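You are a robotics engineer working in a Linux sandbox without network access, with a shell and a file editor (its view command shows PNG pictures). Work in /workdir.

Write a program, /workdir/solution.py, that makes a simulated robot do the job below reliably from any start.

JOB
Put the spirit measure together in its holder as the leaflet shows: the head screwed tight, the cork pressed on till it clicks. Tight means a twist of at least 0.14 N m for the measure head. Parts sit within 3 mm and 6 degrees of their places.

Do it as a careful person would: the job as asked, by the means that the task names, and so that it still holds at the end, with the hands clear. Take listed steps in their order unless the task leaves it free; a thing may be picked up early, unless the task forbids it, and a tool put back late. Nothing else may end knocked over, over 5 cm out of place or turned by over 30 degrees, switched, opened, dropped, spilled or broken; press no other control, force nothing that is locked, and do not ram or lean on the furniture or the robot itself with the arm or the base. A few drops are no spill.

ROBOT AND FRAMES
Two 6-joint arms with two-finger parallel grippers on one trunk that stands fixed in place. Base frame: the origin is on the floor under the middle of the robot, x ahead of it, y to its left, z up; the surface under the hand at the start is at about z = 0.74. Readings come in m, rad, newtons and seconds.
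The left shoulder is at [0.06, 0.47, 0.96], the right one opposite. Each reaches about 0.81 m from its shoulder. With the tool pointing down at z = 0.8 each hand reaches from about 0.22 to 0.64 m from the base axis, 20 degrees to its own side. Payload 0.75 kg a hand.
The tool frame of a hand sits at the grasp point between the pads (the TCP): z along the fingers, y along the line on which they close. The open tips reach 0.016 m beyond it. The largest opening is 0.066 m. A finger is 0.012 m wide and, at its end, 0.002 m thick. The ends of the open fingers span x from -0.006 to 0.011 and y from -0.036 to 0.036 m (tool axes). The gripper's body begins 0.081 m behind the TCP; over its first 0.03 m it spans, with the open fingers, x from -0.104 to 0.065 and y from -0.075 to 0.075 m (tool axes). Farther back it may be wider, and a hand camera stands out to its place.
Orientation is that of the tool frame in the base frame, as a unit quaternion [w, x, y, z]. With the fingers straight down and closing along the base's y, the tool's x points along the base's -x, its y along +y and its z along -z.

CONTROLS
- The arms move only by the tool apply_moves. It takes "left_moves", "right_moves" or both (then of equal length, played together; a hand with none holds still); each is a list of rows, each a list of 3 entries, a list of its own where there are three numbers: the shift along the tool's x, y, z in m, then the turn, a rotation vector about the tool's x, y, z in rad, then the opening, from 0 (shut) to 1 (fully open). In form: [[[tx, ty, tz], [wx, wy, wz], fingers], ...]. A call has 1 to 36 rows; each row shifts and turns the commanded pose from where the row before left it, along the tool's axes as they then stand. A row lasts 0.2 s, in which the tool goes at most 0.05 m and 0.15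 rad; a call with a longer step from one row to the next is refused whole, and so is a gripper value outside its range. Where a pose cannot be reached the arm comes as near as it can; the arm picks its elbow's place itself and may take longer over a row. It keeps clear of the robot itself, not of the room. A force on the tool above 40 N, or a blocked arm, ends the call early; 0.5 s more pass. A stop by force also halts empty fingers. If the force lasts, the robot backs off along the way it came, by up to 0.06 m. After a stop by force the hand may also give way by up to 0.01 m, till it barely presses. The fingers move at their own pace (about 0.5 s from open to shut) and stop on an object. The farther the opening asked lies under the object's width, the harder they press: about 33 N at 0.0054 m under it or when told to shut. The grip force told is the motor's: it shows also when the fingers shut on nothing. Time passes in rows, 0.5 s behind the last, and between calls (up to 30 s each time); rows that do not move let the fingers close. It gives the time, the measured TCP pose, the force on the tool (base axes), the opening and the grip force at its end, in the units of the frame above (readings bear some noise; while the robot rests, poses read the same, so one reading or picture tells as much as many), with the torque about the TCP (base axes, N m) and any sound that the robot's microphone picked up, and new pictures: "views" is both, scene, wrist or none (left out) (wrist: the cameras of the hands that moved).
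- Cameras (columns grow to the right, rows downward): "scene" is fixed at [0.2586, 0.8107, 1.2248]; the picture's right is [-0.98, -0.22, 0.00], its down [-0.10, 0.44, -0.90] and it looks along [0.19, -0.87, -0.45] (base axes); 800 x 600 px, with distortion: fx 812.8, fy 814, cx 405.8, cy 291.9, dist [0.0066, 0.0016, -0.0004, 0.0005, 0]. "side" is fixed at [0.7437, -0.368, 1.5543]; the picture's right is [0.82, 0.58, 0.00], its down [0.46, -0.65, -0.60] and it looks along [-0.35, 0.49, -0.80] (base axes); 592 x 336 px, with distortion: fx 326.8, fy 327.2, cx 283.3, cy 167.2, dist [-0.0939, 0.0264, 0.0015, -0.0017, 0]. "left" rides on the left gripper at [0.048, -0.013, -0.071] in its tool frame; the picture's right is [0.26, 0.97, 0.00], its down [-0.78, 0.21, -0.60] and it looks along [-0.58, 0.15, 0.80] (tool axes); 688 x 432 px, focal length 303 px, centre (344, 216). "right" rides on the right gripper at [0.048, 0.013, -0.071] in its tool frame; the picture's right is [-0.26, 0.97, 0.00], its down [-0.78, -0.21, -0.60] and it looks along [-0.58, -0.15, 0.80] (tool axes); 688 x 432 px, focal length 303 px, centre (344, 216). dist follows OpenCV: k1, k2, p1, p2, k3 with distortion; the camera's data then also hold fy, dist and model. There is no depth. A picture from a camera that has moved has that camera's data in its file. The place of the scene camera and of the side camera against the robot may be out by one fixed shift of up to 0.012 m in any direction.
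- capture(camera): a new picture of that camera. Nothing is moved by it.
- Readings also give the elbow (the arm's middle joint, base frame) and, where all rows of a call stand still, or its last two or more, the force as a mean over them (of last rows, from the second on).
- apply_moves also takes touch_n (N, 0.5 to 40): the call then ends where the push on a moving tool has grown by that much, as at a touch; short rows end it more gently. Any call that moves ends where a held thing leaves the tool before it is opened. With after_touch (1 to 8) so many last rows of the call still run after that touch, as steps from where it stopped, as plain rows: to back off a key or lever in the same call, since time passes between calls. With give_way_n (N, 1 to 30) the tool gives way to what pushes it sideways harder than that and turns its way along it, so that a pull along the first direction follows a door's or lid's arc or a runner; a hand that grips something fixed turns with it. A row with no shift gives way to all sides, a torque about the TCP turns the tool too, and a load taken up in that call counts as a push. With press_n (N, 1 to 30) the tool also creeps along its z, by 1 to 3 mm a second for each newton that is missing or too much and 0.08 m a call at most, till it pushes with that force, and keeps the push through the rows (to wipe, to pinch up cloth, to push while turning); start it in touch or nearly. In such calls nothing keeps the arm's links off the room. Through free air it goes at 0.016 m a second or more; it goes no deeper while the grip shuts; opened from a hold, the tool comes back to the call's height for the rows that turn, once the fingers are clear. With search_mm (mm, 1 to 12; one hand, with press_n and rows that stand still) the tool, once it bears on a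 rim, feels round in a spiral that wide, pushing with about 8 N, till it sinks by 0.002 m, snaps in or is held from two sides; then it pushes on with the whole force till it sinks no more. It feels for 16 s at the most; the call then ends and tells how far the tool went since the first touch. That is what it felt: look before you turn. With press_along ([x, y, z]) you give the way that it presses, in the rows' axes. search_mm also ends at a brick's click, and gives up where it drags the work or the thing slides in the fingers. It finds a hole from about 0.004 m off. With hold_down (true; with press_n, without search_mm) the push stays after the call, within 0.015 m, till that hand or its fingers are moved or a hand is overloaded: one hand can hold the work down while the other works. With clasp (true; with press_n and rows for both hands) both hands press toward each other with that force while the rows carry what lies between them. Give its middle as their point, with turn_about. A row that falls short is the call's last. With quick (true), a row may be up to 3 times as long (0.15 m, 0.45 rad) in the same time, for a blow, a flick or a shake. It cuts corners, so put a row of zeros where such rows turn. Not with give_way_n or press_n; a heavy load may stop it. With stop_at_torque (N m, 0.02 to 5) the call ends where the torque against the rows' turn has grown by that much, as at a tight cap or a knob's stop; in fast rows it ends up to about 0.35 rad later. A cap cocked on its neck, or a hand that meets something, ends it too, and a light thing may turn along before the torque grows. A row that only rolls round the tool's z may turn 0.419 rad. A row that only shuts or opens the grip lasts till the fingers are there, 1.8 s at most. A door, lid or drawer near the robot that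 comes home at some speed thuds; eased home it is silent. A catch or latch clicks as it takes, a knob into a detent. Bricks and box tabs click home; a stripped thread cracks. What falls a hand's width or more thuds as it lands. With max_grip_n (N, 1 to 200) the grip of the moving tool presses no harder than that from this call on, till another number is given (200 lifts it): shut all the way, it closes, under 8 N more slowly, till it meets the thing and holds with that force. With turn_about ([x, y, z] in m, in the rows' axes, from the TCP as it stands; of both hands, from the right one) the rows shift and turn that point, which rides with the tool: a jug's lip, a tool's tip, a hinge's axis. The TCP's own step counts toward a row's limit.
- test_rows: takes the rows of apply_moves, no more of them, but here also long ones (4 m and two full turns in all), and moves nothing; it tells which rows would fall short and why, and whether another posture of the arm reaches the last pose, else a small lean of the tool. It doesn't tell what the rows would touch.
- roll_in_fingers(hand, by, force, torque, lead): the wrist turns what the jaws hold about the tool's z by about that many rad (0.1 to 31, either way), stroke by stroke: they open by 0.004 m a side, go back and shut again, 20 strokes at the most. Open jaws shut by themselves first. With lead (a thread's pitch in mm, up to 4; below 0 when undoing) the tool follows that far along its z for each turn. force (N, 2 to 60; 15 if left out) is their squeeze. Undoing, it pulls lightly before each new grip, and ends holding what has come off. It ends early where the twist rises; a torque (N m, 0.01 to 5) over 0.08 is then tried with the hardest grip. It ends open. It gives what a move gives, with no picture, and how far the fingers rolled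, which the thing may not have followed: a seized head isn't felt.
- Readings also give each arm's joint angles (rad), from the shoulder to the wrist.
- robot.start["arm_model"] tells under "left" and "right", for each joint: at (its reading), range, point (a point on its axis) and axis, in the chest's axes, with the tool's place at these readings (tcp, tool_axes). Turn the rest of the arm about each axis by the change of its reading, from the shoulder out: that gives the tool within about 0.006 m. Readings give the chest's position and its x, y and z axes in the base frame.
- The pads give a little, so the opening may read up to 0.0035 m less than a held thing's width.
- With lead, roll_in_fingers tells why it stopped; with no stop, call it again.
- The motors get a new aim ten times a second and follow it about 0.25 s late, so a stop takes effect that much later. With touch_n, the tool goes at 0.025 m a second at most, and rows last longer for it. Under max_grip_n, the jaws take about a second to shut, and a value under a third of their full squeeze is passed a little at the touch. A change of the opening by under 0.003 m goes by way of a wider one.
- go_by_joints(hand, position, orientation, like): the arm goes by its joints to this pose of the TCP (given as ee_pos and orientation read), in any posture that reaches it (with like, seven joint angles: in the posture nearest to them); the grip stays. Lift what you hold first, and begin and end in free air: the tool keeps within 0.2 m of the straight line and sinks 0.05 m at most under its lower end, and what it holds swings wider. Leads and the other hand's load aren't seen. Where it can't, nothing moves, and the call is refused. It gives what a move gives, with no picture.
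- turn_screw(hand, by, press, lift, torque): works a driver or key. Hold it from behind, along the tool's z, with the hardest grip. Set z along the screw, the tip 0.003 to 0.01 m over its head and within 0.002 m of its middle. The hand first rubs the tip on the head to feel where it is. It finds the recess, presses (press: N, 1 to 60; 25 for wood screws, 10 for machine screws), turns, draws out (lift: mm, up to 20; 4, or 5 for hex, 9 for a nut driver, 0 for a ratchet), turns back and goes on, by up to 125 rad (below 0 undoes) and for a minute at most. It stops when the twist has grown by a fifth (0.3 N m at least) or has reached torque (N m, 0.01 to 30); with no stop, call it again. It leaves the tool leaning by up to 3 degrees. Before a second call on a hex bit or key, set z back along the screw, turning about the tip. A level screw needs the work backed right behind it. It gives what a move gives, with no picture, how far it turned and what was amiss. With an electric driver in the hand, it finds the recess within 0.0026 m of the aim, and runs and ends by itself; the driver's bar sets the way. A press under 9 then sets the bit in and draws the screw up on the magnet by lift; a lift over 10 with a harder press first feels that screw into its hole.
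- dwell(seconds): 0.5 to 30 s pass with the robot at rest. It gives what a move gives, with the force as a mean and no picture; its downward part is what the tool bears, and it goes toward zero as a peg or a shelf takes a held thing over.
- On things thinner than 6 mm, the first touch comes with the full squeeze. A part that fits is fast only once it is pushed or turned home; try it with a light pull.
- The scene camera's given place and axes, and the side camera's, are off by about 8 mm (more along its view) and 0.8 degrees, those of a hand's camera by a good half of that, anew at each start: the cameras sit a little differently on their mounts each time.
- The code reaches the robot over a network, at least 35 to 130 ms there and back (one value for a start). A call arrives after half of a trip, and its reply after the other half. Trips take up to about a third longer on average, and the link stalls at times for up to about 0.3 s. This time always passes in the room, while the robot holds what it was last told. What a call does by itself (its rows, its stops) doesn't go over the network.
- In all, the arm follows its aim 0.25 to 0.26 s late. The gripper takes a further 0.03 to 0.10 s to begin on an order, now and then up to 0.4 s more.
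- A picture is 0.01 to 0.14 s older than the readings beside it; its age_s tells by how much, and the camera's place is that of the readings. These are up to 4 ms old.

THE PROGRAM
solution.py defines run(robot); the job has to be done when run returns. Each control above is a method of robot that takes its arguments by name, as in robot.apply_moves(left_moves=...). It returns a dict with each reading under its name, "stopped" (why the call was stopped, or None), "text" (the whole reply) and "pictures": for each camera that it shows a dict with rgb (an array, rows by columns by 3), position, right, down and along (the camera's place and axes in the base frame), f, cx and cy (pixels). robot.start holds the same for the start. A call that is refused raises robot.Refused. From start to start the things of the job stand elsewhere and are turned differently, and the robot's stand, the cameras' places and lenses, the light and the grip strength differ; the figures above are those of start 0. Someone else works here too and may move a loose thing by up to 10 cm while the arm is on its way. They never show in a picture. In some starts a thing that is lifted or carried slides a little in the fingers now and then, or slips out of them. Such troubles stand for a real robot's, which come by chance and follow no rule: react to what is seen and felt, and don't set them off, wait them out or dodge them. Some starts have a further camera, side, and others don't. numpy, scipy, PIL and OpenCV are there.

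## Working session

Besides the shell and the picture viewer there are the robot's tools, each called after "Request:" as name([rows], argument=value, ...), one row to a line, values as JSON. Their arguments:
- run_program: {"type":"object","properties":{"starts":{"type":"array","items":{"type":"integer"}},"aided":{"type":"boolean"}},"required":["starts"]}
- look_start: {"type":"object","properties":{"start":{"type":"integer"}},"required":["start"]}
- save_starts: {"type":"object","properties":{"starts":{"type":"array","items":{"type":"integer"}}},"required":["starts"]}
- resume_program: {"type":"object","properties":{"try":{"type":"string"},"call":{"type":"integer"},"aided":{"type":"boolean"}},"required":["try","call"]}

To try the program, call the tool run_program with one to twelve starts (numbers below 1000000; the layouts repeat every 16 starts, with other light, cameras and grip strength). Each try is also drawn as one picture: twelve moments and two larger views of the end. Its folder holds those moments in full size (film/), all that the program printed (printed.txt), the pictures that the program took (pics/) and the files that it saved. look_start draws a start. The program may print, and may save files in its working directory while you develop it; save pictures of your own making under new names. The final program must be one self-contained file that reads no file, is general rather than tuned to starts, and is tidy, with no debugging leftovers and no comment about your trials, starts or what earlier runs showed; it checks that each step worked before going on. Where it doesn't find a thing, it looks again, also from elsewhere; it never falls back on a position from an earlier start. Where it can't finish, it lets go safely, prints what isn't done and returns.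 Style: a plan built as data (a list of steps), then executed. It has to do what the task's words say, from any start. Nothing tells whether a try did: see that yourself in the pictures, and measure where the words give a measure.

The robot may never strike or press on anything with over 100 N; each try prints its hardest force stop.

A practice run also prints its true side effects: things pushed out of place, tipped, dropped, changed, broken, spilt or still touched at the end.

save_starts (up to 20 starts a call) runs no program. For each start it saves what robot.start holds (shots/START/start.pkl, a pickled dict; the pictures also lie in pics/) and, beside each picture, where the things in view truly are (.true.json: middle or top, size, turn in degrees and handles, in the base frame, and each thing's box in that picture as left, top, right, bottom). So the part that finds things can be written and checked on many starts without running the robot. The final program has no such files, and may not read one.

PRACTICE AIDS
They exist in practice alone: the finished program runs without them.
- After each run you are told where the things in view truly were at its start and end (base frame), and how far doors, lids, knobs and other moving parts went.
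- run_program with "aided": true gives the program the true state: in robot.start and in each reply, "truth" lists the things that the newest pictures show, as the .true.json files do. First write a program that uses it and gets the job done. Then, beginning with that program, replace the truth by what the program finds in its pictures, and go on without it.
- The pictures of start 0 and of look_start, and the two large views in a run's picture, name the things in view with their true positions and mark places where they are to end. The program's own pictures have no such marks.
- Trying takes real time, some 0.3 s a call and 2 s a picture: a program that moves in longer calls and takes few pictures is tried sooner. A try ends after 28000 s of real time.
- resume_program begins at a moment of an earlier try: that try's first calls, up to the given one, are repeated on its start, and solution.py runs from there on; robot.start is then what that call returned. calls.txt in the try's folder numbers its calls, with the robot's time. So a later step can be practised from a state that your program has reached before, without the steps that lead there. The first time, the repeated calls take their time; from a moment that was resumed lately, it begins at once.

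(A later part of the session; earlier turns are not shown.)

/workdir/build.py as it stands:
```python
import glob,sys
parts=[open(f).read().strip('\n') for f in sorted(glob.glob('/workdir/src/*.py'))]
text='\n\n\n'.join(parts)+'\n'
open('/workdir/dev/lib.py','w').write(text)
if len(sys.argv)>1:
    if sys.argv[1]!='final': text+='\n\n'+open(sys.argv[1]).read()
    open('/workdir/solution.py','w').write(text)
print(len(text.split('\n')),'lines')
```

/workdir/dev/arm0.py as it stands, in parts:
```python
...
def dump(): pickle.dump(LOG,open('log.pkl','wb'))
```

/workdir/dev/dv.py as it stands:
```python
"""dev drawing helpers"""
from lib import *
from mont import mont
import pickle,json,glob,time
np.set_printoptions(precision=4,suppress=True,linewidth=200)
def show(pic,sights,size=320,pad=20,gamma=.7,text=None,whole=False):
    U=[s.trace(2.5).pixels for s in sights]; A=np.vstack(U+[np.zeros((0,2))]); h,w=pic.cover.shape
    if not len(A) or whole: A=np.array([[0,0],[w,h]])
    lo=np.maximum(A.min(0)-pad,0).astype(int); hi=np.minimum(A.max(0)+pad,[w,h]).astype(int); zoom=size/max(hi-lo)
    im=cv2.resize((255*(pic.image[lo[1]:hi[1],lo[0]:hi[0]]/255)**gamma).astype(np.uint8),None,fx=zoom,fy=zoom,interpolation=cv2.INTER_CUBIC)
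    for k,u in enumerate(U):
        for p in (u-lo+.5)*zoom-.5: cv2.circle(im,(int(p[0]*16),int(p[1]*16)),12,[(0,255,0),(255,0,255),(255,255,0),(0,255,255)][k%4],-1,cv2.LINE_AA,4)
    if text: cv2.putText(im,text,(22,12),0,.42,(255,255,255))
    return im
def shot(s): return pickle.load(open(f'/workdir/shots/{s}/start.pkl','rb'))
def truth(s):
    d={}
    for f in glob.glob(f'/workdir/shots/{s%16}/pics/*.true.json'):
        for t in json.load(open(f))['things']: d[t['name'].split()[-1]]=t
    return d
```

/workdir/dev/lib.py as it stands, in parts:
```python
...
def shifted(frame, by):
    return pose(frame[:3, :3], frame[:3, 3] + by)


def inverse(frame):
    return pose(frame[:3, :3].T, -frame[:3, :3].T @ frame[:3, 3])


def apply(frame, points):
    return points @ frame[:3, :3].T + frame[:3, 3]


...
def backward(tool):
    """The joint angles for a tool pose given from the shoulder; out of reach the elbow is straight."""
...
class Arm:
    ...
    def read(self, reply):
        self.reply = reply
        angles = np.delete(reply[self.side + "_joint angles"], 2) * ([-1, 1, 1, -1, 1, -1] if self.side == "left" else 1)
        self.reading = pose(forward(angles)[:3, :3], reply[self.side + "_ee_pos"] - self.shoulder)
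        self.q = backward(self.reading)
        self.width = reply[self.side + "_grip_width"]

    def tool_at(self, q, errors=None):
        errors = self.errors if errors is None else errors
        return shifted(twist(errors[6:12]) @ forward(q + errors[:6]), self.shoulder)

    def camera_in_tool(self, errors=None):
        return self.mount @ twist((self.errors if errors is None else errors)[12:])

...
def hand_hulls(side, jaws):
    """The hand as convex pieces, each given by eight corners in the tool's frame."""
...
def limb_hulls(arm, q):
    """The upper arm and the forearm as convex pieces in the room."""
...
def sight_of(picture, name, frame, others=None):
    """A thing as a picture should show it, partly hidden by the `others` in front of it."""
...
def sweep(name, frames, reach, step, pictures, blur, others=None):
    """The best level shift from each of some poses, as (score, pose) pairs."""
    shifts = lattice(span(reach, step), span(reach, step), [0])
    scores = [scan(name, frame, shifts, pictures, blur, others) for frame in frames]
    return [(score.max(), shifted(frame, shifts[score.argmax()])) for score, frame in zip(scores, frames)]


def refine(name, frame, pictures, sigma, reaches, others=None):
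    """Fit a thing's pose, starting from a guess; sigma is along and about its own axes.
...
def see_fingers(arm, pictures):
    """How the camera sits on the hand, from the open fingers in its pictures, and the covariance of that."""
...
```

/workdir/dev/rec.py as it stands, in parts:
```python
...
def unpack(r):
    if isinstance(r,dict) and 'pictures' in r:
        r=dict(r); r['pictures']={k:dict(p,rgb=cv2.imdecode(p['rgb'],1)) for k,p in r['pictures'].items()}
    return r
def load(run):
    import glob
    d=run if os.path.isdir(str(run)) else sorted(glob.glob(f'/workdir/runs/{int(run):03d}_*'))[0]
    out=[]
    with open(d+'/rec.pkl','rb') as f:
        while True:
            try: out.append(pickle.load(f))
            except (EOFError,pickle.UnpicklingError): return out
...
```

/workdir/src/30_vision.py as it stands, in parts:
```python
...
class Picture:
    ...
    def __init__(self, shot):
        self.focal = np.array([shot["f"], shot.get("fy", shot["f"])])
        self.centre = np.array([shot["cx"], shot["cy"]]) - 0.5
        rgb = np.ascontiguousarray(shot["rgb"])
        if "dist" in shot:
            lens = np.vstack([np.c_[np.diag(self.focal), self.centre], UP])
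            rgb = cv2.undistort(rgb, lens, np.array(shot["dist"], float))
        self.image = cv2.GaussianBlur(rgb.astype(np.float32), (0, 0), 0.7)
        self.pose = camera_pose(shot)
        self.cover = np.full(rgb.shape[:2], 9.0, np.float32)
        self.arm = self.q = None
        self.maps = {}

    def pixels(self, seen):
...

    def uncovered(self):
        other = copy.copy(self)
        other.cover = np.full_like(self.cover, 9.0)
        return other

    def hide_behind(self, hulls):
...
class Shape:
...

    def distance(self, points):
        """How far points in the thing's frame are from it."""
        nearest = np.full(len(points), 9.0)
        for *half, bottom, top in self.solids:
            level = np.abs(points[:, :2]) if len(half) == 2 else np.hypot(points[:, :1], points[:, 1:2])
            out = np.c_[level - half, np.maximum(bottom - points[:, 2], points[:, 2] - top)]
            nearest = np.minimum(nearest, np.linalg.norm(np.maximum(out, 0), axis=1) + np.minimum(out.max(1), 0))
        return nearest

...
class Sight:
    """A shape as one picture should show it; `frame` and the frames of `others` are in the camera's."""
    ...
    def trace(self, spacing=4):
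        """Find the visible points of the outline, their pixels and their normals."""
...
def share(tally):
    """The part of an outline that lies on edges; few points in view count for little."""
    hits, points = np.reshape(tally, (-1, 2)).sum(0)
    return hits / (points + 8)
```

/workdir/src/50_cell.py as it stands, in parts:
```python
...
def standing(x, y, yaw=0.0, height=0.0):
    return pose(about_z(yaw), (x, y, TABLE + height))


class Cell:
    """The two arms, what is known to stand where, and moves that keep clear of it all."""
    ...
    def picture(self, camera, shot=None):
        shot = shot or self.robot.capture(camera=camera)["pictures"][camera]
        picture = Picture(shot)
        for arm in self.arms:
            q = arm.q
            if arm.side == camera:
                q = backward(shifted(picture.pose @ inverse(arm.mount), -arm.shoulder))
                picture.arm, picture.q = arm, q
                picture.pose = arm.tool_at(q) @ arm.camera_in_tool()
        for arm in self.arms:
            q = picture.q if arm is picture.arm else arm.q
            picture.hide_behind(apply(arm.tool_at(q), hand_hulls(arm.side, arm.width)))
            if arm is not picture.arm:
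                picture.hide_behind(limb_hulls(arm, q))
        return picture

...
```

Request:
run_program(starts=[0,2,4,5,6,7,8,10,11,12,13,15])

```text
start 0: the program ran to its end; ended at 80 s after 48 calls; force stops 0; side effects: none; picture: runs/012_start0/film.png
truly, at the start (base frame, m): measure body middle [0.409, 0.341, 0.787], turned -67.0 degrees; measure spring middle [0.558, 0.085, 0.751], turned 25.0 degrees; brass plunger middle [0.582, -0.217, 0.763], turned -53.0 degrees; red seal middle [0.395, -0.237, 0.76], turned -103.0 degrees; clear chamber middle [0.614, 0.22, 0.758], turned -66.0 degrees; measure head middle [0.389, 0.236, 0.765], turned 154.0 degrees; tapered cork middle [0.536, -0.01, 0.752], turned 179.0 degrees; draining board middle [0.409, -0.177, 0.751], turned -103.0 degrees
truly, at the end (base frame, m): measure body middle [0.409, 0.341, 0.787], turned -67.0 degrees; measure spring middle [0.558, 0.085, 0.751], turned 25.0 degrees; brass plunger middle [0.582, -0.217, 0.763], turned -53.0 degrees; red seal middle [0.395, -0.237, 0.76], turned -103.0 degrees; clear chamber middle [0.614, 0.22, 0.758], turned -66.0 degrees; measure head middle [0.389, 0.236, 0.765], turned 154.0 degrees; tapered cork middle [0.536, -0.01, 0.752], turned 179.0 degrees; draining board middle [0.409, -0.177, 0.751], turned -103.0 degrees
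wall 1798043714.5868871
scores [np.float64(0.84), np.float64(0.85), np.float64(0.91), np.float64(0.89), np.float64(0.92), np.float64(0.89), np.float64(0.86), np.float64(0.9), np.float64(0.9), np.float64(0.92), np.float64(0.91), np.float64(0.86)] [np.float64(0.97), np.float64(0.94)]
[[ 0.0033 -0.0116 -0.0017 -0.0292 -0.0242 -0.005 ]
 [-0.0005  0.0024 -0.0057 -0.0044  0.0067  0.0008]
 [ 0.0001 -0.0007 -0.0066 -0.0037  0.0078  0.0005]
 [-0.0078  0.0123 -0.0172  0.0209  0.0027 -0.0732]
 [ 0.0005 -0.0024  0.0044  0.0183  0.0223 -0.002 ]
 [ 0.0028  0.0035  0.0016 -0.0026  0.0015  0.0115]] [ 0.4819  0.0794 -0.0047]
chi [1.3 2.4 2.  1.  1.  1.  3.  2.6 3.1 2.1 3.6 3.5]
wall 79.92912530899048 sim 53.4
wall 110.06358122825623 1798043824.6504698 sim 80.2 cpu 15.158101063

start 2: the program ran to its end; ended at 74 s after 47 calls; force stops 0; side effects: none; picture: runs/012_start2/film.png
truly, at the start (base frame, m): measure body middle [0.568, 0.023, 0.787], turned 73.0 degrees; measure spring middle [0.504, -0.106, 0.751], turned -142.0 degrees; brass plunger middle [0.527, -0.163, 0.763], turned 119.0 degrees; red seal middle [0.49, -0.378, 0.76], turned -102.0 degrees; clear chamber middle [0.444, 0.097, 0.758], turned -155.0 degrees; measure head middle [0.523, 0.163, 0.765], turned -102.0 degrees; tapered cork middle [0.376, 0.043, 0.752], turned 144.0 degrees; draining board middle [0.503, -0.317, 0.751], turned -102.0 degrees
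truly, at the end (base frame, m): measure body middle [0.568, 0.023, 0.787], turned 73.0 degrees; measure spring middle [0.504, -0.106, 0.751], turned -142.0 degrees; brass plunger middle [0.527, -0.163, 0.763], turned 119.0 degrees; red seal middle [0.49, -0.378, 0.76], turned -102.0 degrees; clear chamber middle [0.444, 0.097, 0.758], turned -155.0 degrees; measure head middle [0.523, 0.163, 0.765], turned -102.0 degrees; tapered cork middle [0.376, 0.043, 0.752], turned 144.0 degrees; draining board middle [0.503, -0.317, 0.751], turned -102.0 degrees
wall 1798043633.682376
scores [np.float64(0.89), np.float64(0.9), np.float64(0.84), np.float64(0.87), np.float64(0.84), np.float64(0.9), np.float64(0.91), np.float64(0.86), np.float64(0.9), np.float64(0.82), np.float64(0.92), np.float64(0.85)] [np.float64(0.95), np.float64(0.92)]
[[-0.0059  0.008  -0.0028  0.0227  0.0259  0.0043]
 [ 0.001  -0.0013  0.002  -0.0043  0.0015 -0.0015]
 [ 0.0005 -0.0049 -0.0034 -0.0058  0.0045  0.0016]
 [ 0.0161 -0.0081  0.0032 -0.0222 -0.0039  0.0288]
 [-0.001   0.0013 -0.0044  0.0045  0.0036  0.004 ]
 [ 0.0026 -0.0036 -0.0003 -0.009  -0.0133 -0.0038]] [ 0.4741 -0.0177  0.0071]
chi [3.2 1.6 2.7 2.2 2.5 2.4 3.  2.7 1.1 3.7 1.3 2.2]
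wall 81.56081914901733 sim 52.5
wall 114.02543687820435 1798043747.7078137 sim 73.5 cpu 16.305244397

start 4: the program ran to its end; ended at 77 s after 48 calls; force stops 0; side effects: none; picture: runs/012_start4/film.png
truly, at the start (base frame, m): measure body middle [0.549, -0.067, 0.787], turned -38.0 degrees; measure spring middle [0.51, 0.059, 0.751], turned -137.0 degrees; brass plunger middle [0.354, -0.214, 0.763], turned -65.0 degrees; red seal middle [0.508, -0.349, 0.76], turned -92.0 degrees; clear chamber middle [0.486, 0.107, 0.758], turned 1.0 degrees; measure head middle [0.335, 0.031, 0.765], turned -39.0 degrees; tapered cork middle [0.411, -0.202, 0.752], turned 139.0 degrees; draining board middle [0.51, -0.287, 0.751], turned -92.0 degrees; leaflet middle [0.706, -0.194, 0.873], turned -89.0 degrees
truly, at the end (base frame, m): measure body middle [0.549, -0.067, 0.787], turned -38.0 degrees; measure spring middle [0.51, 0.059, 0.751], turned -137.0 degrees; brass plunger middle [0.354, -0.214, 0.763], turned -65.0 degrees; red seal middle [0.508, -0.349, 0.76], turned -92.0 degrees; clear chamber middle [0.486, 0.107, 0.758], turned 1.0 degrees; measure head middle [0.335, 0.031, 0.765], turned -39.0 degrees; tapered cork middle [0.411, -0.202, 0.752], turned 139.0 degrees; draining board middle [0.51, -0.287, 0.751], turned -92.0 degrees
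wall 1798043667.7121723
scores [np.float64(0.82), np.float64(0.72), np.float64(0.92), np.float64(0.86), np.float64(0.89), np.float64(0.86), np.float64(0.87), np.float64(0.84), np.float64(0.77), np.float64(0.85), np.float64(0.9), np.float64(0.74)] [np.float64(0.9), np.float64(0.92)]
[[-0.0001  0.0211 -0.0025  0.0136  0.0492  0.0062]
 [-0.0003  0.0015  0.0063 -0.0223  0.0103  0.    ]
 [-0.0026  0.0036  0.0168  0.0042  0.0047  0.0109]
 [-0.0034  0.0207 -0.004   0.0229  0.0478 -0.0128]
 [ 0.0003 -0.0015  0.0029  0.0197 -0.0029 -0.0008]
 [-0.0042 -0.004  -0.0091 -0.      0.0022  0.0033]] [ 0.4682 -0.0676  0.0061]
chi [3.2 1.9 2.4 1.8 2.2 2.3 1.9 3.2 3.1 3.1 2.1 3.2]
wall 87.48203372955322 sim 54.1
wall 119.80691838264465 1798043787.519091 sim 77.2 cpu 16.053662499

start 5: the program ran to its end; ended at 75 s after 47 calls; force stops 0; side effects: none; picture: runs/012_start5/film.png
truly, at the start (base frame, m): measure body middle [0.449, 0.067, 0.787], turned -54.0 degrees; measure spring middle [0.572, 0.006, 0.751], turned 118.0 degrees; brass plunger middle [0.359, -0.032, 0.763], turned -55.0 degrees; red seal middle [0.511, -0.34, 0.76], turned -90.0 degrees; clear chamber middle [0.564, 0.211, 0.758], turned 97.0 degrees; measure head middle [0.552, -0.099, 0.765], turned -52.0 degrees; tapered cork middle [0.374, -0.133, 0.752], turned 137.0 degrees; draining board middle [0.511, -0.278, 0.751], turned -90.0 degrees
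truly, at the end (base frame, m): measure body middle [0.449, 0.067, 0.787], turned -54.0 degrees; measure spring middle [0.572, 0.006, 0.751], turned 118.0 degrees; brass plunger middle [0.359, -0.032, 0.763], turned -55.0 degrees; red seal middle [0.511, -0.34, 0.76], turned -90.0 degrees; clear chamber middle [0.564, 0.211, 0.758], turned 97.0 degrees; measure head middle [0.552, -0.099, 0.765], turned -52.0 degrees; tapered cork middle [0.374, -0.133, 0.752], turned 137.0 degrees; draining board middle [0.511, -0.278, 0.751], turned -90.0 degrees
wall 1798043630.257715
scores [np.float64(0.85), np.float64(0.88), np.float64(0.76), np.float64(0.86), np.float64(0.91), np.float64(0.9), np.float64(0.88), np.float64(0.8), np.float64(0.68), np.float64(0.78), np.float64(0.93), np.float64(0.89)] [np.float64(0.9), np.float64(0.96)]
[[-0.0124 -0.0046  0.0002  0.0235 -0.0075 -0.0246]
 [-0.0012 -0.0002 -0.0011 -0.0011  0.0057 -0.0031]
 [ 0.0032 -0.0018 -0.0044 -0.002   0.     -0.004 ]
 [-0.0003 -0.0059 -0.0025  0.0148  0.0163  0.0563]
 [ 0.0012  0.0002 -0.0001  0.0134  0.0165 -0.0001]
 [ 0.0039 -0.0006  0.0005 -0.0023 -0.0059  0.0046]] [ 0.4755 -0.0204 -0.0009]
chi [2.6 2.7 1.3 2.8 2.5 2.1 2.3 2.7 2.7 1.7 2.2 2.2]
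wall 81.95763230323792 sim 53.6
wall 116.25399971008301 1798043746.5117157 sim 75.3 cpu 16.557270844

start 6: the program ran to its end; ended at 81 s after 47 calls; force stops 0; side effects: none; picture: runs/012_start6/film.png
truly, at the start (base frame, m): measure body middle [0.449, 0.253, 0.787], turned -38.0 degrees; measure spring middle [0.547, -0.142, 0.751], turned -3.0 degrees; brass plunger middle [0.471, -0.157, 0.763], turned -91.0 degrees; red seal middle [0.377, -0.226, 0.76], turned -89.0 degrees; clear chamber middle [0.303, 0.133, 0.758], turned 9.0 degrees; measure head middle [0.415, 0.08, 0.765], turned 4.0 degrees; tapered cork middle [0.525, -0.227, 0.752], turned 90.0 degrees; draining board middle [0.376, -0.164, 0.751], turned -89.0 degrees
truly, at the end (base frame, m): measure body middle [0.449, 0.253, 0.787], turned -38.0 degrees; measure spring middle [0.547, -0.142, 0.751], turned -3.0 degrees; brass plunger middle [0.471, -0.157, 0.763], turned -91.0 degrees; red seal middle [0.377, -0.226, 0.76], turned -89.0 degrees; clear chamber middle [0.303, 0.133, 0.758], turned 9.0 degrees; measure head middle [0.415, 0.08, 0.765], turned 4.0 degrees; tapered cork middle [0.525, -0.227, 0.752], turned 90.0 degrees; draining board middle [0.376, -0.164, 0.751], turned -89.0 degrees
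wall 1798043672.3480287
scores [np.float64(0.85), np.float64(0.81), np.float64(0.76), np.float64(0.87), np.float64(0.73), np.float64(0.86), np.float64(0.86), np.float64(0.86), np.float64(0.85), np.float64(0.85), np.float64(0.88), np.float64(0.86)] [np.float64(0.92), np.float64(0.95)]
[[ 0.0034 -0.0129 -0.0059 -0.0739 -0.0084 -0.0167]
 [-0.0002  0.0035  0.0027  0.0023  0.02    0.0008]
 [ 0.0031  0.     -0.0077 -0.0085  0.0058  0.0071]
 [-0.0056  0.0015 -0.0023  0.0056  0.0482  0.0159]
 [ 0.0002 -0.0035  0.0017  0.0055  0.0082 -0.0014]
 [ 0.0038 -0.0044  0.0059 -0.0012 -0.0012  0.0058]] [ 0.4711 -0.0258 -0.0127]
chi [1.8 3.3 2.4 4.4 2.1 2.6 3.  3.  3.8 1.9 2.5 2.4]
wall 93.28501772880554 sim 56.5
wall 125.03967332839966 1798043797.387703 sim 80.5 cpu 16.401736592

start 7: the program ran to its end; ended at 84 s after 50 calls; force stops 0; side effects: none; picture: runs/012_start7/film.png
truly, at the start (base frame, m): measure body middle [0.588, 0.241, 0.787], turned -169.0 degrees; measure spring middle [0.615, 0.086, 0.751], turned -48.0 degrees; brass plunger middle [0.502, -0.272, 0.763], turned 57.0 degrees; red seal middle [0.451, -0.167, 0.76], turned -99.0 degrees; clear chamber middle [0.362, 0.137, 0.758], turned -48.0 degrees; measure head middle [0.664, 0.353, 0.765], turned -145.0 degrees; tapered cork middle [0.576, -0.177, 0.752], turned -10.0 degrees; draining board middle [0.461, -0.106, 0.751], turned -99.0 degrees
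truly, at the end (base frame, m): measure body middle [0.588, 0.241, 0.787], turned -169.0 degrees; measure spring middle [0.615, 0.086, 0.751], turned -48.0 degrees; brass plunger middle [0.502, -0.272, 0.763], turned 57.0 degrees; red seal middle [0.451, -0.167, 0.76], turned -99.0 degrees; clear chamber middle [0.362, 0.137, 0.758], turned -48.0 degrees; measure head middle [0.664, 0.353, 0.765], turned -145.0 degrees; tapered cork middle [0.576, -0.177, 0.752], turned -10.0 degrees
wall 1798043708.1547651
scores [np.float64(0.79), np.float64(0.81), np.float64(0.87), np.float64(0.89), np.float64(0.9), np.float64(0.87), np.float64(0.85), np.float64(0.9), np.float64(0.88), np.float64(0.88), np.float64(0.69), np.float64(0.87)] [np.float64(0.96), np.float64(0.95)]
[[-0.01   -0.0098 -0.0012  0.0154 -0.0192  0.0101]
 [-0.     -0.0043 -0.0001 -0.0044  0.0143 -0.0025]
 [ 0.003   0.0004 -0.0079 -0.0011  0.0051 -0.001 ]
 [ 0.0096  0.0043  0.0002 -0.0573  0.0144 -0.0195]
 [ 0.0001  0.0044  0.0042  0.0073  0.0131  0.0024]
 [ 0.0018  0.0011 -0.0102 -0.001   0.0046  0.0065]] [ 0.4775  0.0758 -0.0075]
chi [3.6 3.6 2.2 1.8 1.4 0.8 2.3 3.  3.5 2.7 3.6 3.8]
wall 86.1910765171051 sim 57.2
wall 117.76100611686707 1798043825.9157734 sim 84.1 cpu 15.047546651

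start 8: the program ran to its end; ended at 83 s after 49 calls; force stops 0; side effects: none; picture: runs/012_start8/film.png
truly, at the start (base frame, m): measure body middle [0.357, 0.141, 0.787], turned -117.0 degrees; measure spring middle [0.346, 0.073, 0.751], turned -11.0 degrees; brass plunger middle [0.586, 0.021, 0.763], turned -2.0 degrees; red seal middle [0.374, -0.207, 0.76], turned -72.0 degrees; clear chamber middle [0.344, 0.287, 0.758], turned -179.0 degrees; measure head middle [0.461, 0.415, 0.765], turned -81.0 degrees; tapered cork middle [0.55, -0.188, 0.752], turned -112.0 degrees; draining board middle [0.355, -0.148, 0.751], turned -72.0 degrees; leaflet middle [0.732, 0.098, 0.873], turned -83.0 degrees
truly, at the end (base frame, m): measure body middle [0.409, 0.17, 0.787], turned -118.0 degrees; measure spring middle [0.346, 0.073, 0.751], turned -11.0 degrees; brass plunger middle [0.586, 0.021, 0.763], turned -2.0 degrees; red seal middle [0.374, -0.207, 0.76], turned -72.0 degrees; clear chamber middle [0.344, 0.287, 0.758], turned -179.0 degrees; measure head middle [0.461, 0.415, 0.765], turned -81.0 degrees; tapered cork middle [0.55, -0.188, 0.752], turned -112.0 degrees; draining board middle [0.355, -0.148, 0.751], turned -72.0 degrees
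wall 1798043669.817533
scores [np.float64(0.87), np.float64(0.87), np.float64(0.86), np.float64(0.91), np.float64(0.88), np.float64(0.85), np.float64(0.86), np.float64(0.75), np.float64(0.89), np.float64(0.89), np.float64(0.88), np.float64(0.88)] [np.float64(0.96), np.float64(0.91)]
[[ 0.005   0.0103 -0.0027 -0.0469 -0.0055  0.0173]
 [ 0.001   0.0028  0.0038 -0.0065  0.0012  0.0013]
 [ 0.0033 -0.0007  0.0035 -0.0065 -0.0033 -0.0029]
 [ 0.0056  0.0255 -0.0103 -0.027  -0.0055  0.0208]
 [-0.001  -0.0028  0.0017  0.0243  0.0071  0.0014]
 [ 0.0013  0.0025 -0.0006  0.0055  0.0036  0.0023]] [ 0.4769  0.0768 -0.0065]
chi [1.9 2.3 2.  2.6 2.5 1.  1.7 2.  2.9 1.6 2.3 1.6]
wall 86.32409000396729 sim 55.3
wall 122.11174988746643 1798043791.929284 sim 83.1 cpu 15.813934448

start 10: the program ran to its end; ended at 86 s after 48 calls; force stops 0; side effects: none; picture: runs/012_start10/film.png
truly, at the start (base frame, m): measure body middle [0.413, -0.148, 0.787], turned 80.0 degrees; measure spring middle [0.501, -0.059, 0.751], turned -102.0 degrees; brass plunger middle [0.354, -0.153, 0.763], turned -39.0 degrees; red seal middle [0.56, -0.249, 0.76], turned -74.0 degrees; clear chamber middle [0.387, 0.336, 0.758], turned -172.0 degrees; measure head middle [0.409, 0.146, 0.765], turned -131.0 degrees; tapered cork middle [0.421, -0.215, 0.752], turned -70.0 degrees; draining board middle [0.543, -0.189, 0.751], turned -74.0 degrees
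truly, at the end (base frame, m): measure body middle [0.413, -0.148, 0.787], turned 80.0 degrees; measure spring middle [0.501, -0.059, 0.751], turned -102.0 degrees; brass plunger middle [0.354, -0.153, 0.763], turned -39.0 degrees; red seal middle [0.56, -0.249, 0.76], turned -74.0 degrees; clear chamber middle [0.387, 0.336, 0.758], turned -172.0 degrees; measure head middle [0.409, 0.146, 0.765], turned -131.0 degrees; tapered cork middle [0.421, -0.215, 0.752], turned -70.0 degrees; draining board middle [0.543, -0.189, 0.751], turned -74.0 degrees
wall 1798043636.631913
scores [np.float64(0.88), np.float64(0.89), np.float64(0.88), np.float64(0.88), np.float64(0.89), np.float64(0.9), np.float64(0.95), np.float64(0.91), np.float64(0.83), np.float64(0.9), np.float64(0.91), np.float64(0.88)] [np.float64(0.96), np.float64(0.94)]
[[-0.0015  0.0052 -0.0034 -0.0084 -0.0237  0.0664]
 [-0.0019  0.0004  0.0039 -0.0058  0.0088 -0.0004]
 [-0.0002 -0.0028 -0.0003 -0.0056 -0.0042 -0.0078]
 [-0.0189 -0.0032 -0.0029  0.0695  0.0218 -0.0005]
 [ 0.002  -0.0004 -0.0008  0.0084  0.0061 -0.0047]
 [ 0.0043 -0.0001 -0.0035 -0.01   -0.0123  0.0062]] [ 0.4791  0.029  -0.0001]
chi [2.2 2.4 2.1 3.  1.2 1.5 4.1 4.  3.2 4.3 1.9 1.9]
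wall 86.49543499946594 sim 59.0
wall 126.81095123291016 1798043763.442865 sim 86.0 cpu 16.688169256

start 11: the program ran to its end; ended at 79 s after 48 calls; force stops 0; side effects: none; picture: runs/012_start11/film.png
truly, at the start (base frame, m): measure body middle [0.519, 0.225, 0.787], turned -46.0 degrees; measure spring middle [0.519, -0.163, 0.751], turned 79.0 degrees; brass plunger middle [0.402, -0.024, 0.763], turned 98.0 degrees; red seal middle [0.405, -0.262, 0.76], turned -80.0 degrees; clear chamber middle [0.318, 0.083, 0.758], turned 131.0 degrees; measure head middle [0.564, 0.334, 0.765], turned 9.0 degrees; tapered cork middle [0.554, 0.144, 0.752], turned -160.0 degrees; draining board middle [0.394, -0.201, 0.751], turned -80.0 degrees
truly, at the end (base frame, m): measure body middle [0.519, 0.225, 0.787], turned -46.0 degrees; measure spring middle [0.519, -0.163, 0.751], turned 79.0 degrees; brass plunger middle [0.402, -0.024, 0.763], turned 98.0 degrees; red seal middle [0.405, -0.262, 0.76], turned -80.0 degrees; clear chamber middle [0.318, 0.083, 0.758], turned 131.0 degrees; measure head middle [0.564, 0.334, 0.765], turned 9.0 degrees; tapered cork middle [0.554, 0.144, 0.752], turned -160.0 degrees; draining board middle [0.394, -0.201, 0.751], turned -80.0 degrees
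wall 1798043706.6696804
scores [np.float64(0.88), np.float64(0.84), np.float64(0.88), np.float64(0.83), np.float64(0.88), np.float64(0.88), np.float64(0.85), np.float64(0.89), np.float64(0.91), np.float64(0.92), np.float64(0.9), np.float64(0.89)] [np.float64(0.97), np.float64(0.93)]
[[ 0.0126  0.0222 -0.0052 -0.0495  0.0131  0.0087]
 [ 0.002   0.0005  0.003  -0.0145 -0.0059  0.0031]
 [-0.0037 -0.0012 -0.007  -0.0022 -0.0025  0.0011]
 [ 0.0091  0.0162 -0.0099 -0.0378 -0.0194  0.0096]
 [-0.002  -0.0005  0.009   0.0114  0.0194  0.0022]
 [-0.0005 -0.0012 -0.0035 -0.0127 -0.0042 -0.0006]] [0.4784 0.078  0.0019]
chi [1.5 2.3 3.1 2.5 1.9 1.9 3.3 2.8 3.8 2.3 3.3 3.1]
wall 77.69087791442871 sim 52.3
wall 109.70584058761597 1798043816.3755214 sim 79.0 cpu 15.10931808

start 12: the program ran to its end; ended at 76 s after 47 calls; force stops 0; side effects: none; picture: runs/012_start12/film.png
truly, at the start (base frame, m): measure body middle [0.386, 0.111, 0.787], turned -124.0 degrees; measure spring middle [0.512, -0.16, 0.751], turned -165.0 degrees; brass plunger middle [0.504, -0.235, 0.771], turned 177.0 degrees; red seal middle [0.479, -0.348, 0.76], turned -87.0 degrees; clear chamber middle [0.507, 0.254, 0.758], turned 104.0 degrees; measure head middle [0.602, 0.233, 0.765], turned -13.0 degrees; tapered cork middle [0.532, 0.038, 0.752], turned -152.0 degrees; draining board middle [0.475, -0.286, 0.751], turned -87.0 degrees
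truly, at the end (base frame, m): measure body middle [0.386, 0.111, 0.787], turned -124.0 degrees; measure spring middle [0.512, -0.16, 0.751], turned -165.0 degrees; brass plunger middle [0.504, -0.235, 0.771], turned 177.0 degrees; red seal middle [0.479, -0.348, 0.76], turned -87.0 degrees; clear chamber middle [0.507, 0.254, 0.758], turned 104.0 degrees; measure head middle [0.602, 0.233, 0.765], turned -13.0 degrees; tapered cork middle [0.532, 0.038, 0.752], turned -152.0 degrees; draining board middle [0.475, -0.286, 0.751], turned -87.0 degrees
wall 1798043675.2193463
scores [np.float64(0.86), np.float64(0.9), np.float64(0.89), np.float64(0.91), np.float64(0.84), np.float64(0.84), np.float64(0.88), np.float64(0.82), np.float64(0.8), np.float64(0.84), np.float64(0.89), np.float64(0.89)] [np.float64(0.96), np.float64(0.95)]
[[ 0.0011  0.0149  0.0088 -0.0243 -0.0217  0.0501]
 [ 0.0003  0.0013  0.0072 -0.0146  0.004   0.0003]
 [-0.0047 -0.0004  0.001   0.0023  0.0032  0.0025]
 [ 0.0024 -0.0082  0.0026  0.0014  0.0193  0.0038]
 [-0.0003 -0.0013 -0.0024  0.0122  0.0104  0.0006]
 [ 0.001   0.0017  0.001  -0.0006 -0.0076 -0.0055]] [ 0.5232 -0.0715 -0.0012]
chi [1.9 2.1 1.4 1.  2.  2.2 2.3 1.9 1.8 3.5 1.9 1.8]
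wall 84.96354389190674 sim 54.3
wall 114.87848162651062 1798043790.097829 sim 75.9 cpu 15.164583089

start 13: the program ran to its end; ended at 79 s after 48 calls; force stops 0; side effects: none; picture: runs/012_start13/film.png
truly, at the start (base frame, m): measure body middle [0.556, 0.204, 0.787], turned -79.0 degrees; measure spring middle [0.659, -0.13, 0.751], turned 94.0 degrees; brass plunger middle [0.62, -0.299, 0.763], turned 134.0 degrees; red seal middle [0.407, -0.248, 0.76], turned -102.0 degrees; clear chamber middle [0.422, 0.201, 0.758], turned 138.0 degrees; measure head middle [0.449, 0.294, 0.765], turned -77.0 degrees; tapered cork middle [0.38, 0.102, 0.752], turned 0.0 degrees; draining board middle [0.419, -0.188, 0.751], turned -102.0 degrees; leaflet middle [0.776, 0.136, 0.873], turned -100.0 degrees
truly, at the end (base frame, m): measure body middle [0.556, 0.204, 0.787], turned -79.0 degrees; measure spring middle [0.659, -0.13, 0.751], turned 94.0 degrees; brass plunger middle [0.62, -0.299, 0.763], turned 134.0 degrees; red seal middle [0.407, -0.248, 0.76], turned -102.0 degrees; clear chamber middle [0.422, 0.201, 0.758], turned 138.0 degrees; measure head middle [0.449, 0.294, 0.765], turned -77.0 degrees; tapered cork middle [0.38, 0.102, 0.752], turned 0.0 degrees; draining board middle [0.419, -0.188, 0.751], turned -102.0 degrees
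wall 1798043633.0283449
scores [np.float64(0.79), np.float64(0.8), np.float64(0.89), np.float64(0.78), np.float64(0.72), np.float64(0.87), np.float64(0.87), np.float64(0.88), np.float64(0.91), np.float64(0.92), np.float64(0.91), np.float64(0.89)] [np.float64(0.95), np.float64(0.92)]
[[-0.0183  0.0435 -0.0173  0.0236 -0.0138  0.0046]
 [-0.0037  0.0022  0.0058 -0.0213 -0.0131 -0.0046]
 [-0.0052  0.0001 -0.001  -0.0056 -0.0008 -0.0021]
 [-0.0196 -0.0095  0.0035  0.0596  0.0309  0.0254]
 [ 0.0037 -0.0022  0.0057  0.0053  0.0263 -0.0049]
 [ 0.0033 -0.0034 -0.0055  0.0048 -0.0121  0.006 ]] [ 0.4746  0.076  -0.0096]
chi [2.7 1.8 3.4 4.1 2.5 2.4 3.  3.1 2.1 1.6 2.1 1.6]
wall 81.09374785423279 sim 53.1
wall 117.93996262550354 1798043750.9683077 sim 79.0 cpu 16.338646315

start 15: the program ran to its end; ended at 75 s after 47 calls; force stops 0; side effects: none; picture: runs/012_start15/film.png
truly, at the start (base frame, m): measure body middle [0.393, 0.09, 0.787], turned 85.0 degrees; measure spring middle [0.389, -0.122, 0.751], turned 110.0 degrees; brass plunger middle [0.419, -0.01, 0.763], turned -156.0 degrees; red seal middle [0.593, -0.255, 0.76], turned -73.0 degrees; clear chamber middle [0.41, 0.18, 0.758], turned -46.0 degrees; measure head middle [0.502, 0.109, 0.765], turned -58.0 degrees; tapered cork middle [0.512, -0.373, 0.752], turned 61.0 degrees; draining board middle [0.575, -0.196, 0.751], turned -73.0 degrees
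truly, at the end (base frame, m): measure body middle [0.393, 0.09, 0.787], turned 85.0 degrees; measure spring middle [0.389, -0.122, 0.751], turned 110.0 degrees; brass plunger middle [0.419, -0.01, 0.763], turned -156.0 degrees; red seal middle [0.593, -0.255, 0.76], turned -73.0 degrees; clear chamber middle [0.41, 0.18, 0.758], turned -46.0 degrees; measure head middle [0.502, 0.109, 0.765], turned -58.0 degrees; tapered cork middle [0.512, -0.373, 0.752], turned 61.0 degrees; draining board middle [0.575, -0.196, 0.751], turned -73.0 degrees
wall 1798043715.318473
scores [np.float64(0.89), np.float64(0.87), np.float64(0.78), np.float64(0.88), np.float64(0.89), np.float64(0.88), np.float64(0.91), np.float64(0.9), np.float64(0.91), np.float64(0.88), np.float64(0.85), np.float64(0.92)] [np.float64(0.93), np.float64(0.95)]
[[-0.0096  0.0038  0.006   0.0242  0.0022 -0.0136]
 [ 0.0002 -0.0001  0.0027 -0.0033  0.0023 -0.0024]
 [ 0.0008 -0.0051 -0.0011 -0.0083  0.0112  0.0036]
 [ 0.0115  0.0144  0.003  -0.0279  0.0053 -0.0001]
 [-0.0002  0.0001  0.0023  0.0123 -0.004   0.0029]
 [-0.0007 -0.0012 -0.0031  0.0028  0.0067 -0.0047]] [ 0.523  -0.0195 -0.0007]
chi [2.4 2.7 3.4 1.2 2.6 1.8 2.3 2.7 3.  2.3 2.2 3.6]
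wall 79.46575117111206 sim 52.8
wall 107.24995470046997 1798043822.5684295 sim 75.3 cpu 14.332401726
```

```bash
cd /workdir && python - <<'E'
p='/workdir/src/30_vision.py'; s=open(p).read()
s=s.replace("""        self.arm = self.q = None
        self.maps = {}
""","""        self.arm, self.postures, self.maps = None, {}, {}
""")
s=s.replace("""    def uncovered(self):""","""    def update(self):
        \"\"\"Set the camera's pose, and what the robot hides, by the arms' present calibration.\"\"\"
        if self.arm:
            self.pose = self.arm.tool_at(self.q) @ self.arm.camera_in_tool()
        self.cover[:] = 9.0
        for arm, (q, jaws) in self.postures.items():
            self.hide_behind(apply(arm.tool_at(q), hand_hulls(arm.side, jaws)))
            if arm is not self.arm:
                self.hide_behind(limb_hulls(arm, q))
        return self

    @property
    def q(self):
        return self.postures[self.arm][0]

    def uncovered(self):""")
open(p,'w').write(s)
p='/workdir/src/50_cell.py'; s=open(p).read()
i=s.index("        for arm in self.arms:\n            q = arm.q"); j=s.index("    def distance")
s=s[:i]+"""        for arm in self.arms:
            q = arm.q
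            if arm.side == camera:
                picture.arm, q = arm, backward(shifted(picture.pose @ inverse(arm.mount), -arm.shoulder))
            picture.postures[arm] = q, arm.width
        return picture.update()

"""+s[j:]
open(p,'w').write(s)
E
python build.py && cd dev && cat >> dv.py <<'E'
import rec
class Still:
    class Refused(Exception): pass
    def __init__(s,start): s.start=start
def rundir(s,runs=(11,12)):
    return [d for r in runs for d in glob.glob(f'/workdir/runs/{r:03d}_start{s}')][0]
def survey(s):
    L=rec.load(rundir(s)); c=Cell(Still(rec.unpack(L[0][2]))); x=[k['x'] for n,k,r in L if n=='note'][0]
    for i,a in enumerate(c.arms): a.errors=x[18*i:18*i+18]
    c.places['holder']=standing(*x[36:]); P=[]
    for n,k,r in L:
        if n=='apply_moves':
            for a in c.arms: a.read(r)
        if n=='capture': P.append(c.picture(k['camera'],rec.unpack(r)['pictures'][k['camera']]))
    return c,P
HEIGHT=dict(body=.094,spring=.022,plunger=.046,seal=.005,chamber=.036,head=.051,cork=.024,board=.023)
def true_places(s):
    T={}
    for k,t in truth(s).items():
        if k in HEIGHT: T[k]=standing(*t['centre'][:2],np.radians(t['yaw']-90*(k=='body')),round(t['centre'][2]-HEIGHT[k]/2-.74,3)*(t['centre'][2]-HEIGHT[k]/2>.743))
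    if s==9: T['board']=standing(.353,-.21,np.radians(-58))
    T['seal'][2,3]=.758
    return T
E
cat > t4.py <<'E'
from dv import *
import sys
OUT={}
for s in range(16):
    c,P=survey(s); T=true_places(s); T['holder']=c.places['holder']; obs=[]
    for i,p in enumerate(P[:-1]):
        for n,F in T.items():
            g=sight_of(p,n,F,T).trace()
            full=len(Sight(p.uncovered(),g.shape,g.frame).trace().points)
            if len(g.points)<18 or len(g.points)<.6*full or g.frame[2,3]>.45: continue
            F2=sweep(n,[F],.008,.001,[p],1.5,T)[0][1]
            sig=[.005]*3+([.03]*3 if n in('holder','board') else [.01,.01,.05] if n=='body' else [.01,.01,1e-4])
            F3,I,t=refine(n,F2,[p],sig,[4,3,2,2],T)
            obs.append((i,p.arm.side,p.q,n,inverse(p.pose)@F3,I,share(t),F3[:3,3]-F[:3,3],t[0][1]))
    OUT[s]=dict(obs=obs,T=T,mount={a.side:a.mount for a in c.arms},errors={a.side:a.errors for a in c.arms},fing={a.side:see_fingers(a,[p.uncovered() for p in P if p.arm is a][-6:]) for a in c.arms})
    print(s,' '.join(f"{n}:{np.median([o[6] for o in obs if o[3]==n]):.2f}/{sum(o[3]==n for o in obs)}"+str((np.median([o[7] for o in obs if o[3]==n],0)*1e3).round().astype(int)) for n in sorted(T) if any(o[3]==n for o in obs)),flush=True)
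pickle.dump(OUT,open('obs1.pkl','wb'))
E
time python t4.py
```

```text
919 lines
0 board:0.47/6[-3 -3  0] body:0.59/4[3 0 0] chamber:0.62/9[ 2 -1 -4] cork:0.82/13[ 2  1 -2] head:0.69/5[ 3  1 -1] holder:0.89/15[0 0 0] plunger:0.62/7[ 0 -2  0] seal:0.73/3[ 2  1 -2] spring:0.56/14[ 1 -1  0]
1 board:0.06/4[-8 -8 -1] body:0.54/8[ 0  3 -2] chamber:0.64/15[ 0  3 -1] cork:0.80/8[ 0  4 -1] head:0.59/6[ 0  3 -1] holder:0.88/15[0 0 1] plunger:0.67/11[ 2  3 -1] seal:0.66/2[ 1  3 -3] spring:0.54/9[-2  4  0]
2 board:0.74/6[-7 -2 -2] body:0.58/10[-6  3 -2] chamber:0.71/7[-6  3 -3] cork:0.80/9[-6  2 -1] head:0.58/10[-8  1 -2] holder:0.88/16[0 0 0] plunger:0.64/12[-5  3 -2] seal:0.62/3[-5  4 -6] spring:0.51/14[-6  3  0]
3 board:0.90/5[-8  4 -2] body:0.02/13[-8 -8  0] chamber:0.52/2[-7  4 -3] cork:0.81/6[-7  1 -1] head:0.59/4[-9  2 -4] holder:0.88/16[0 0 1] plunger:0.64/8[-6  3  0] seal:0.78/5[-2  6 -7] spring:0.49/10[-6  4  0]
4 board:0.88/8[-11   4   0] body:0.36/14[-9  2 -2] chamber:0.52/11[-10   5  -4] cork:0.69/6[-11   0  -2] head:0.56/6[-10   2  -1] holder:0.85/16[0 0 1] plunger:0.54/7[-9  2 -1] seal:0.55/6[-10   4  -3] spring:0.26/12[-8  2  0]
5 board:0.87/11[-6 -1  0] body:0.54/11[-4 -1 -2] chamber:0.55/7[-2  0 -3] cork:0.81/5[-4 -2 -1] head:0.58/11[-5  0 -2] holder:0.86/15[0 0 0] plunger:0.69/8[-4  0  0] seal:0.57/5[-5 -1 -1] spring:0.44/12[-6 -1  0]
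6 board:0.86/8[-9 -4 -1] body:0.50/4[-5 -6 -2] chamber:0.44/3[-7 -1 -1] cork:0.58/8[-9 -6 -2] head:0.61/11[-7 -6  0] holder:0.85/16[0 0 0] plunger:0.60/12[-9 -6 -1] seal:0.55/6[-10  -6  -2] spring:0.41/14[-8 -7  0]
7 board:0.88/14[-4 -4  0] body:0.52/10[-2 -5 -3] chamber:0.65/6[-2 -3 -2] cork:0.66/6[-5 -3 -1] head:0.54/4[-3 -7 -6] holder:0.85/17[0 0 1] plunger:0.61/5[-5 -2 -1] seal:0.49/8[-4 -2 -1] spring:0.45/11[-4 -5 -1]
8 board:0.92/1[-3 -1 -2] body:0.08/7[3 1 0] chamber:0.46/5[-1  0 -2] cork:0.77/5[-4 -2 -3] head:0.36/4[-3 -8  0] holder:0.87/16[0 0 0] plunger:0.64/12[-3 -3 -1] seal:0.68/1[-2  0 -7] spring:0.47/6[-3 -2  1]
9 board:0.88/5[6 4 0] body:0.51/8[ 3  2 -1] chamber:0.50/3[ 2  7 -2] cork:0.76/9[ 5  3 -2] head:0.52/4[ 3  2 -1] holder:0.83/17[0 0 0] plunger:0.62/11[ 6  3 -2] seal:0.54/5[ 6  0 -2] spring:0.41/6[5 2 0]
10 board:0.89/9[-2 -1 -1] body:0.57/7[ 0 -3 -2] chamber:0.54/4[ 0  0 -2] cork:0.78/2[-3  0 -2] head:0.64/10[ 0 -3  0] holder:0.88/17[0 0 0] plunger:0.68/2[-1 -3 -1] seal:0.72/6[-1  0 -3] spring:0.46/13[-1 -1  0]
11 board:0.86/5[-1 -3  0] body:0.56/11[-1 -3 -2] chamber:0.67/8[-1 -4 -2] cork:0.83/11[-2 -3 -2] head:0.55/7[-3 -3 -1] holder:0.88/15[0 0 1] plunger:0.69/7[-1 -3 -1] seal:0.66/4[ 0 -2 -2] spring:0.47/10[-1 -3 -1]
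12 board:0.84/6[-7 -2  0] body:0.48/4[-7 -3 -1] chamber:0.48/6[-4 -2 -2] cork:0.83/12[-5 -2 -2] head:0.56/7[-6 -3 -3] holder:0.88/14[0 0 0] plunger:0.58/5[-8 -3 -2] seal:0.64/4[-8 -1 -3] spring:0.52/10[-7 -1  0]
13 board:0.83/8[-7 -5  0] body:0.57/8[-4 -6 -2] chamber:0.68/8[-2 -2 -2] cork:0.80/10[-5 -3 -1] head:0.55/9[-4 -5 -1] holder:0.85/16[0 0 0] plunger:0.56/3[-9 -4 -2] seal:0.53/4[-7 -3 -1] spring:0.42/5[-8 -5 -1]
14 board:0.86/11[-9  4 -1] body:0.46/11[-7  1 -3] chamber:0.56/6[-8  5 -2] cork:0.79/10[-8  3 -2] head:0.55/4[-10   0  -3] holder:0.81/17[0 0 0] plunger:0.55/17[-7  2 -2] seal:0.57/2[-7  5 -3] spring:0.50/16[-9  2  0]
15 board:0.90/14[-7  0 -2] body:0.54/6[-6  0  0] chamber:0.66/5[-7  1 -1] cork:0.77/3[-6  1 -3] head:0.58/12[-7 -1 -1] holder:0.89/16[0 0 0] plunger:0.62/7[-6  0  0] seal:0.73/9[-5  1 -4] spring:0.52/3[-6 -1  1]
real	0m47.458s
user	0m47.983s
sys	0m0.455s
```

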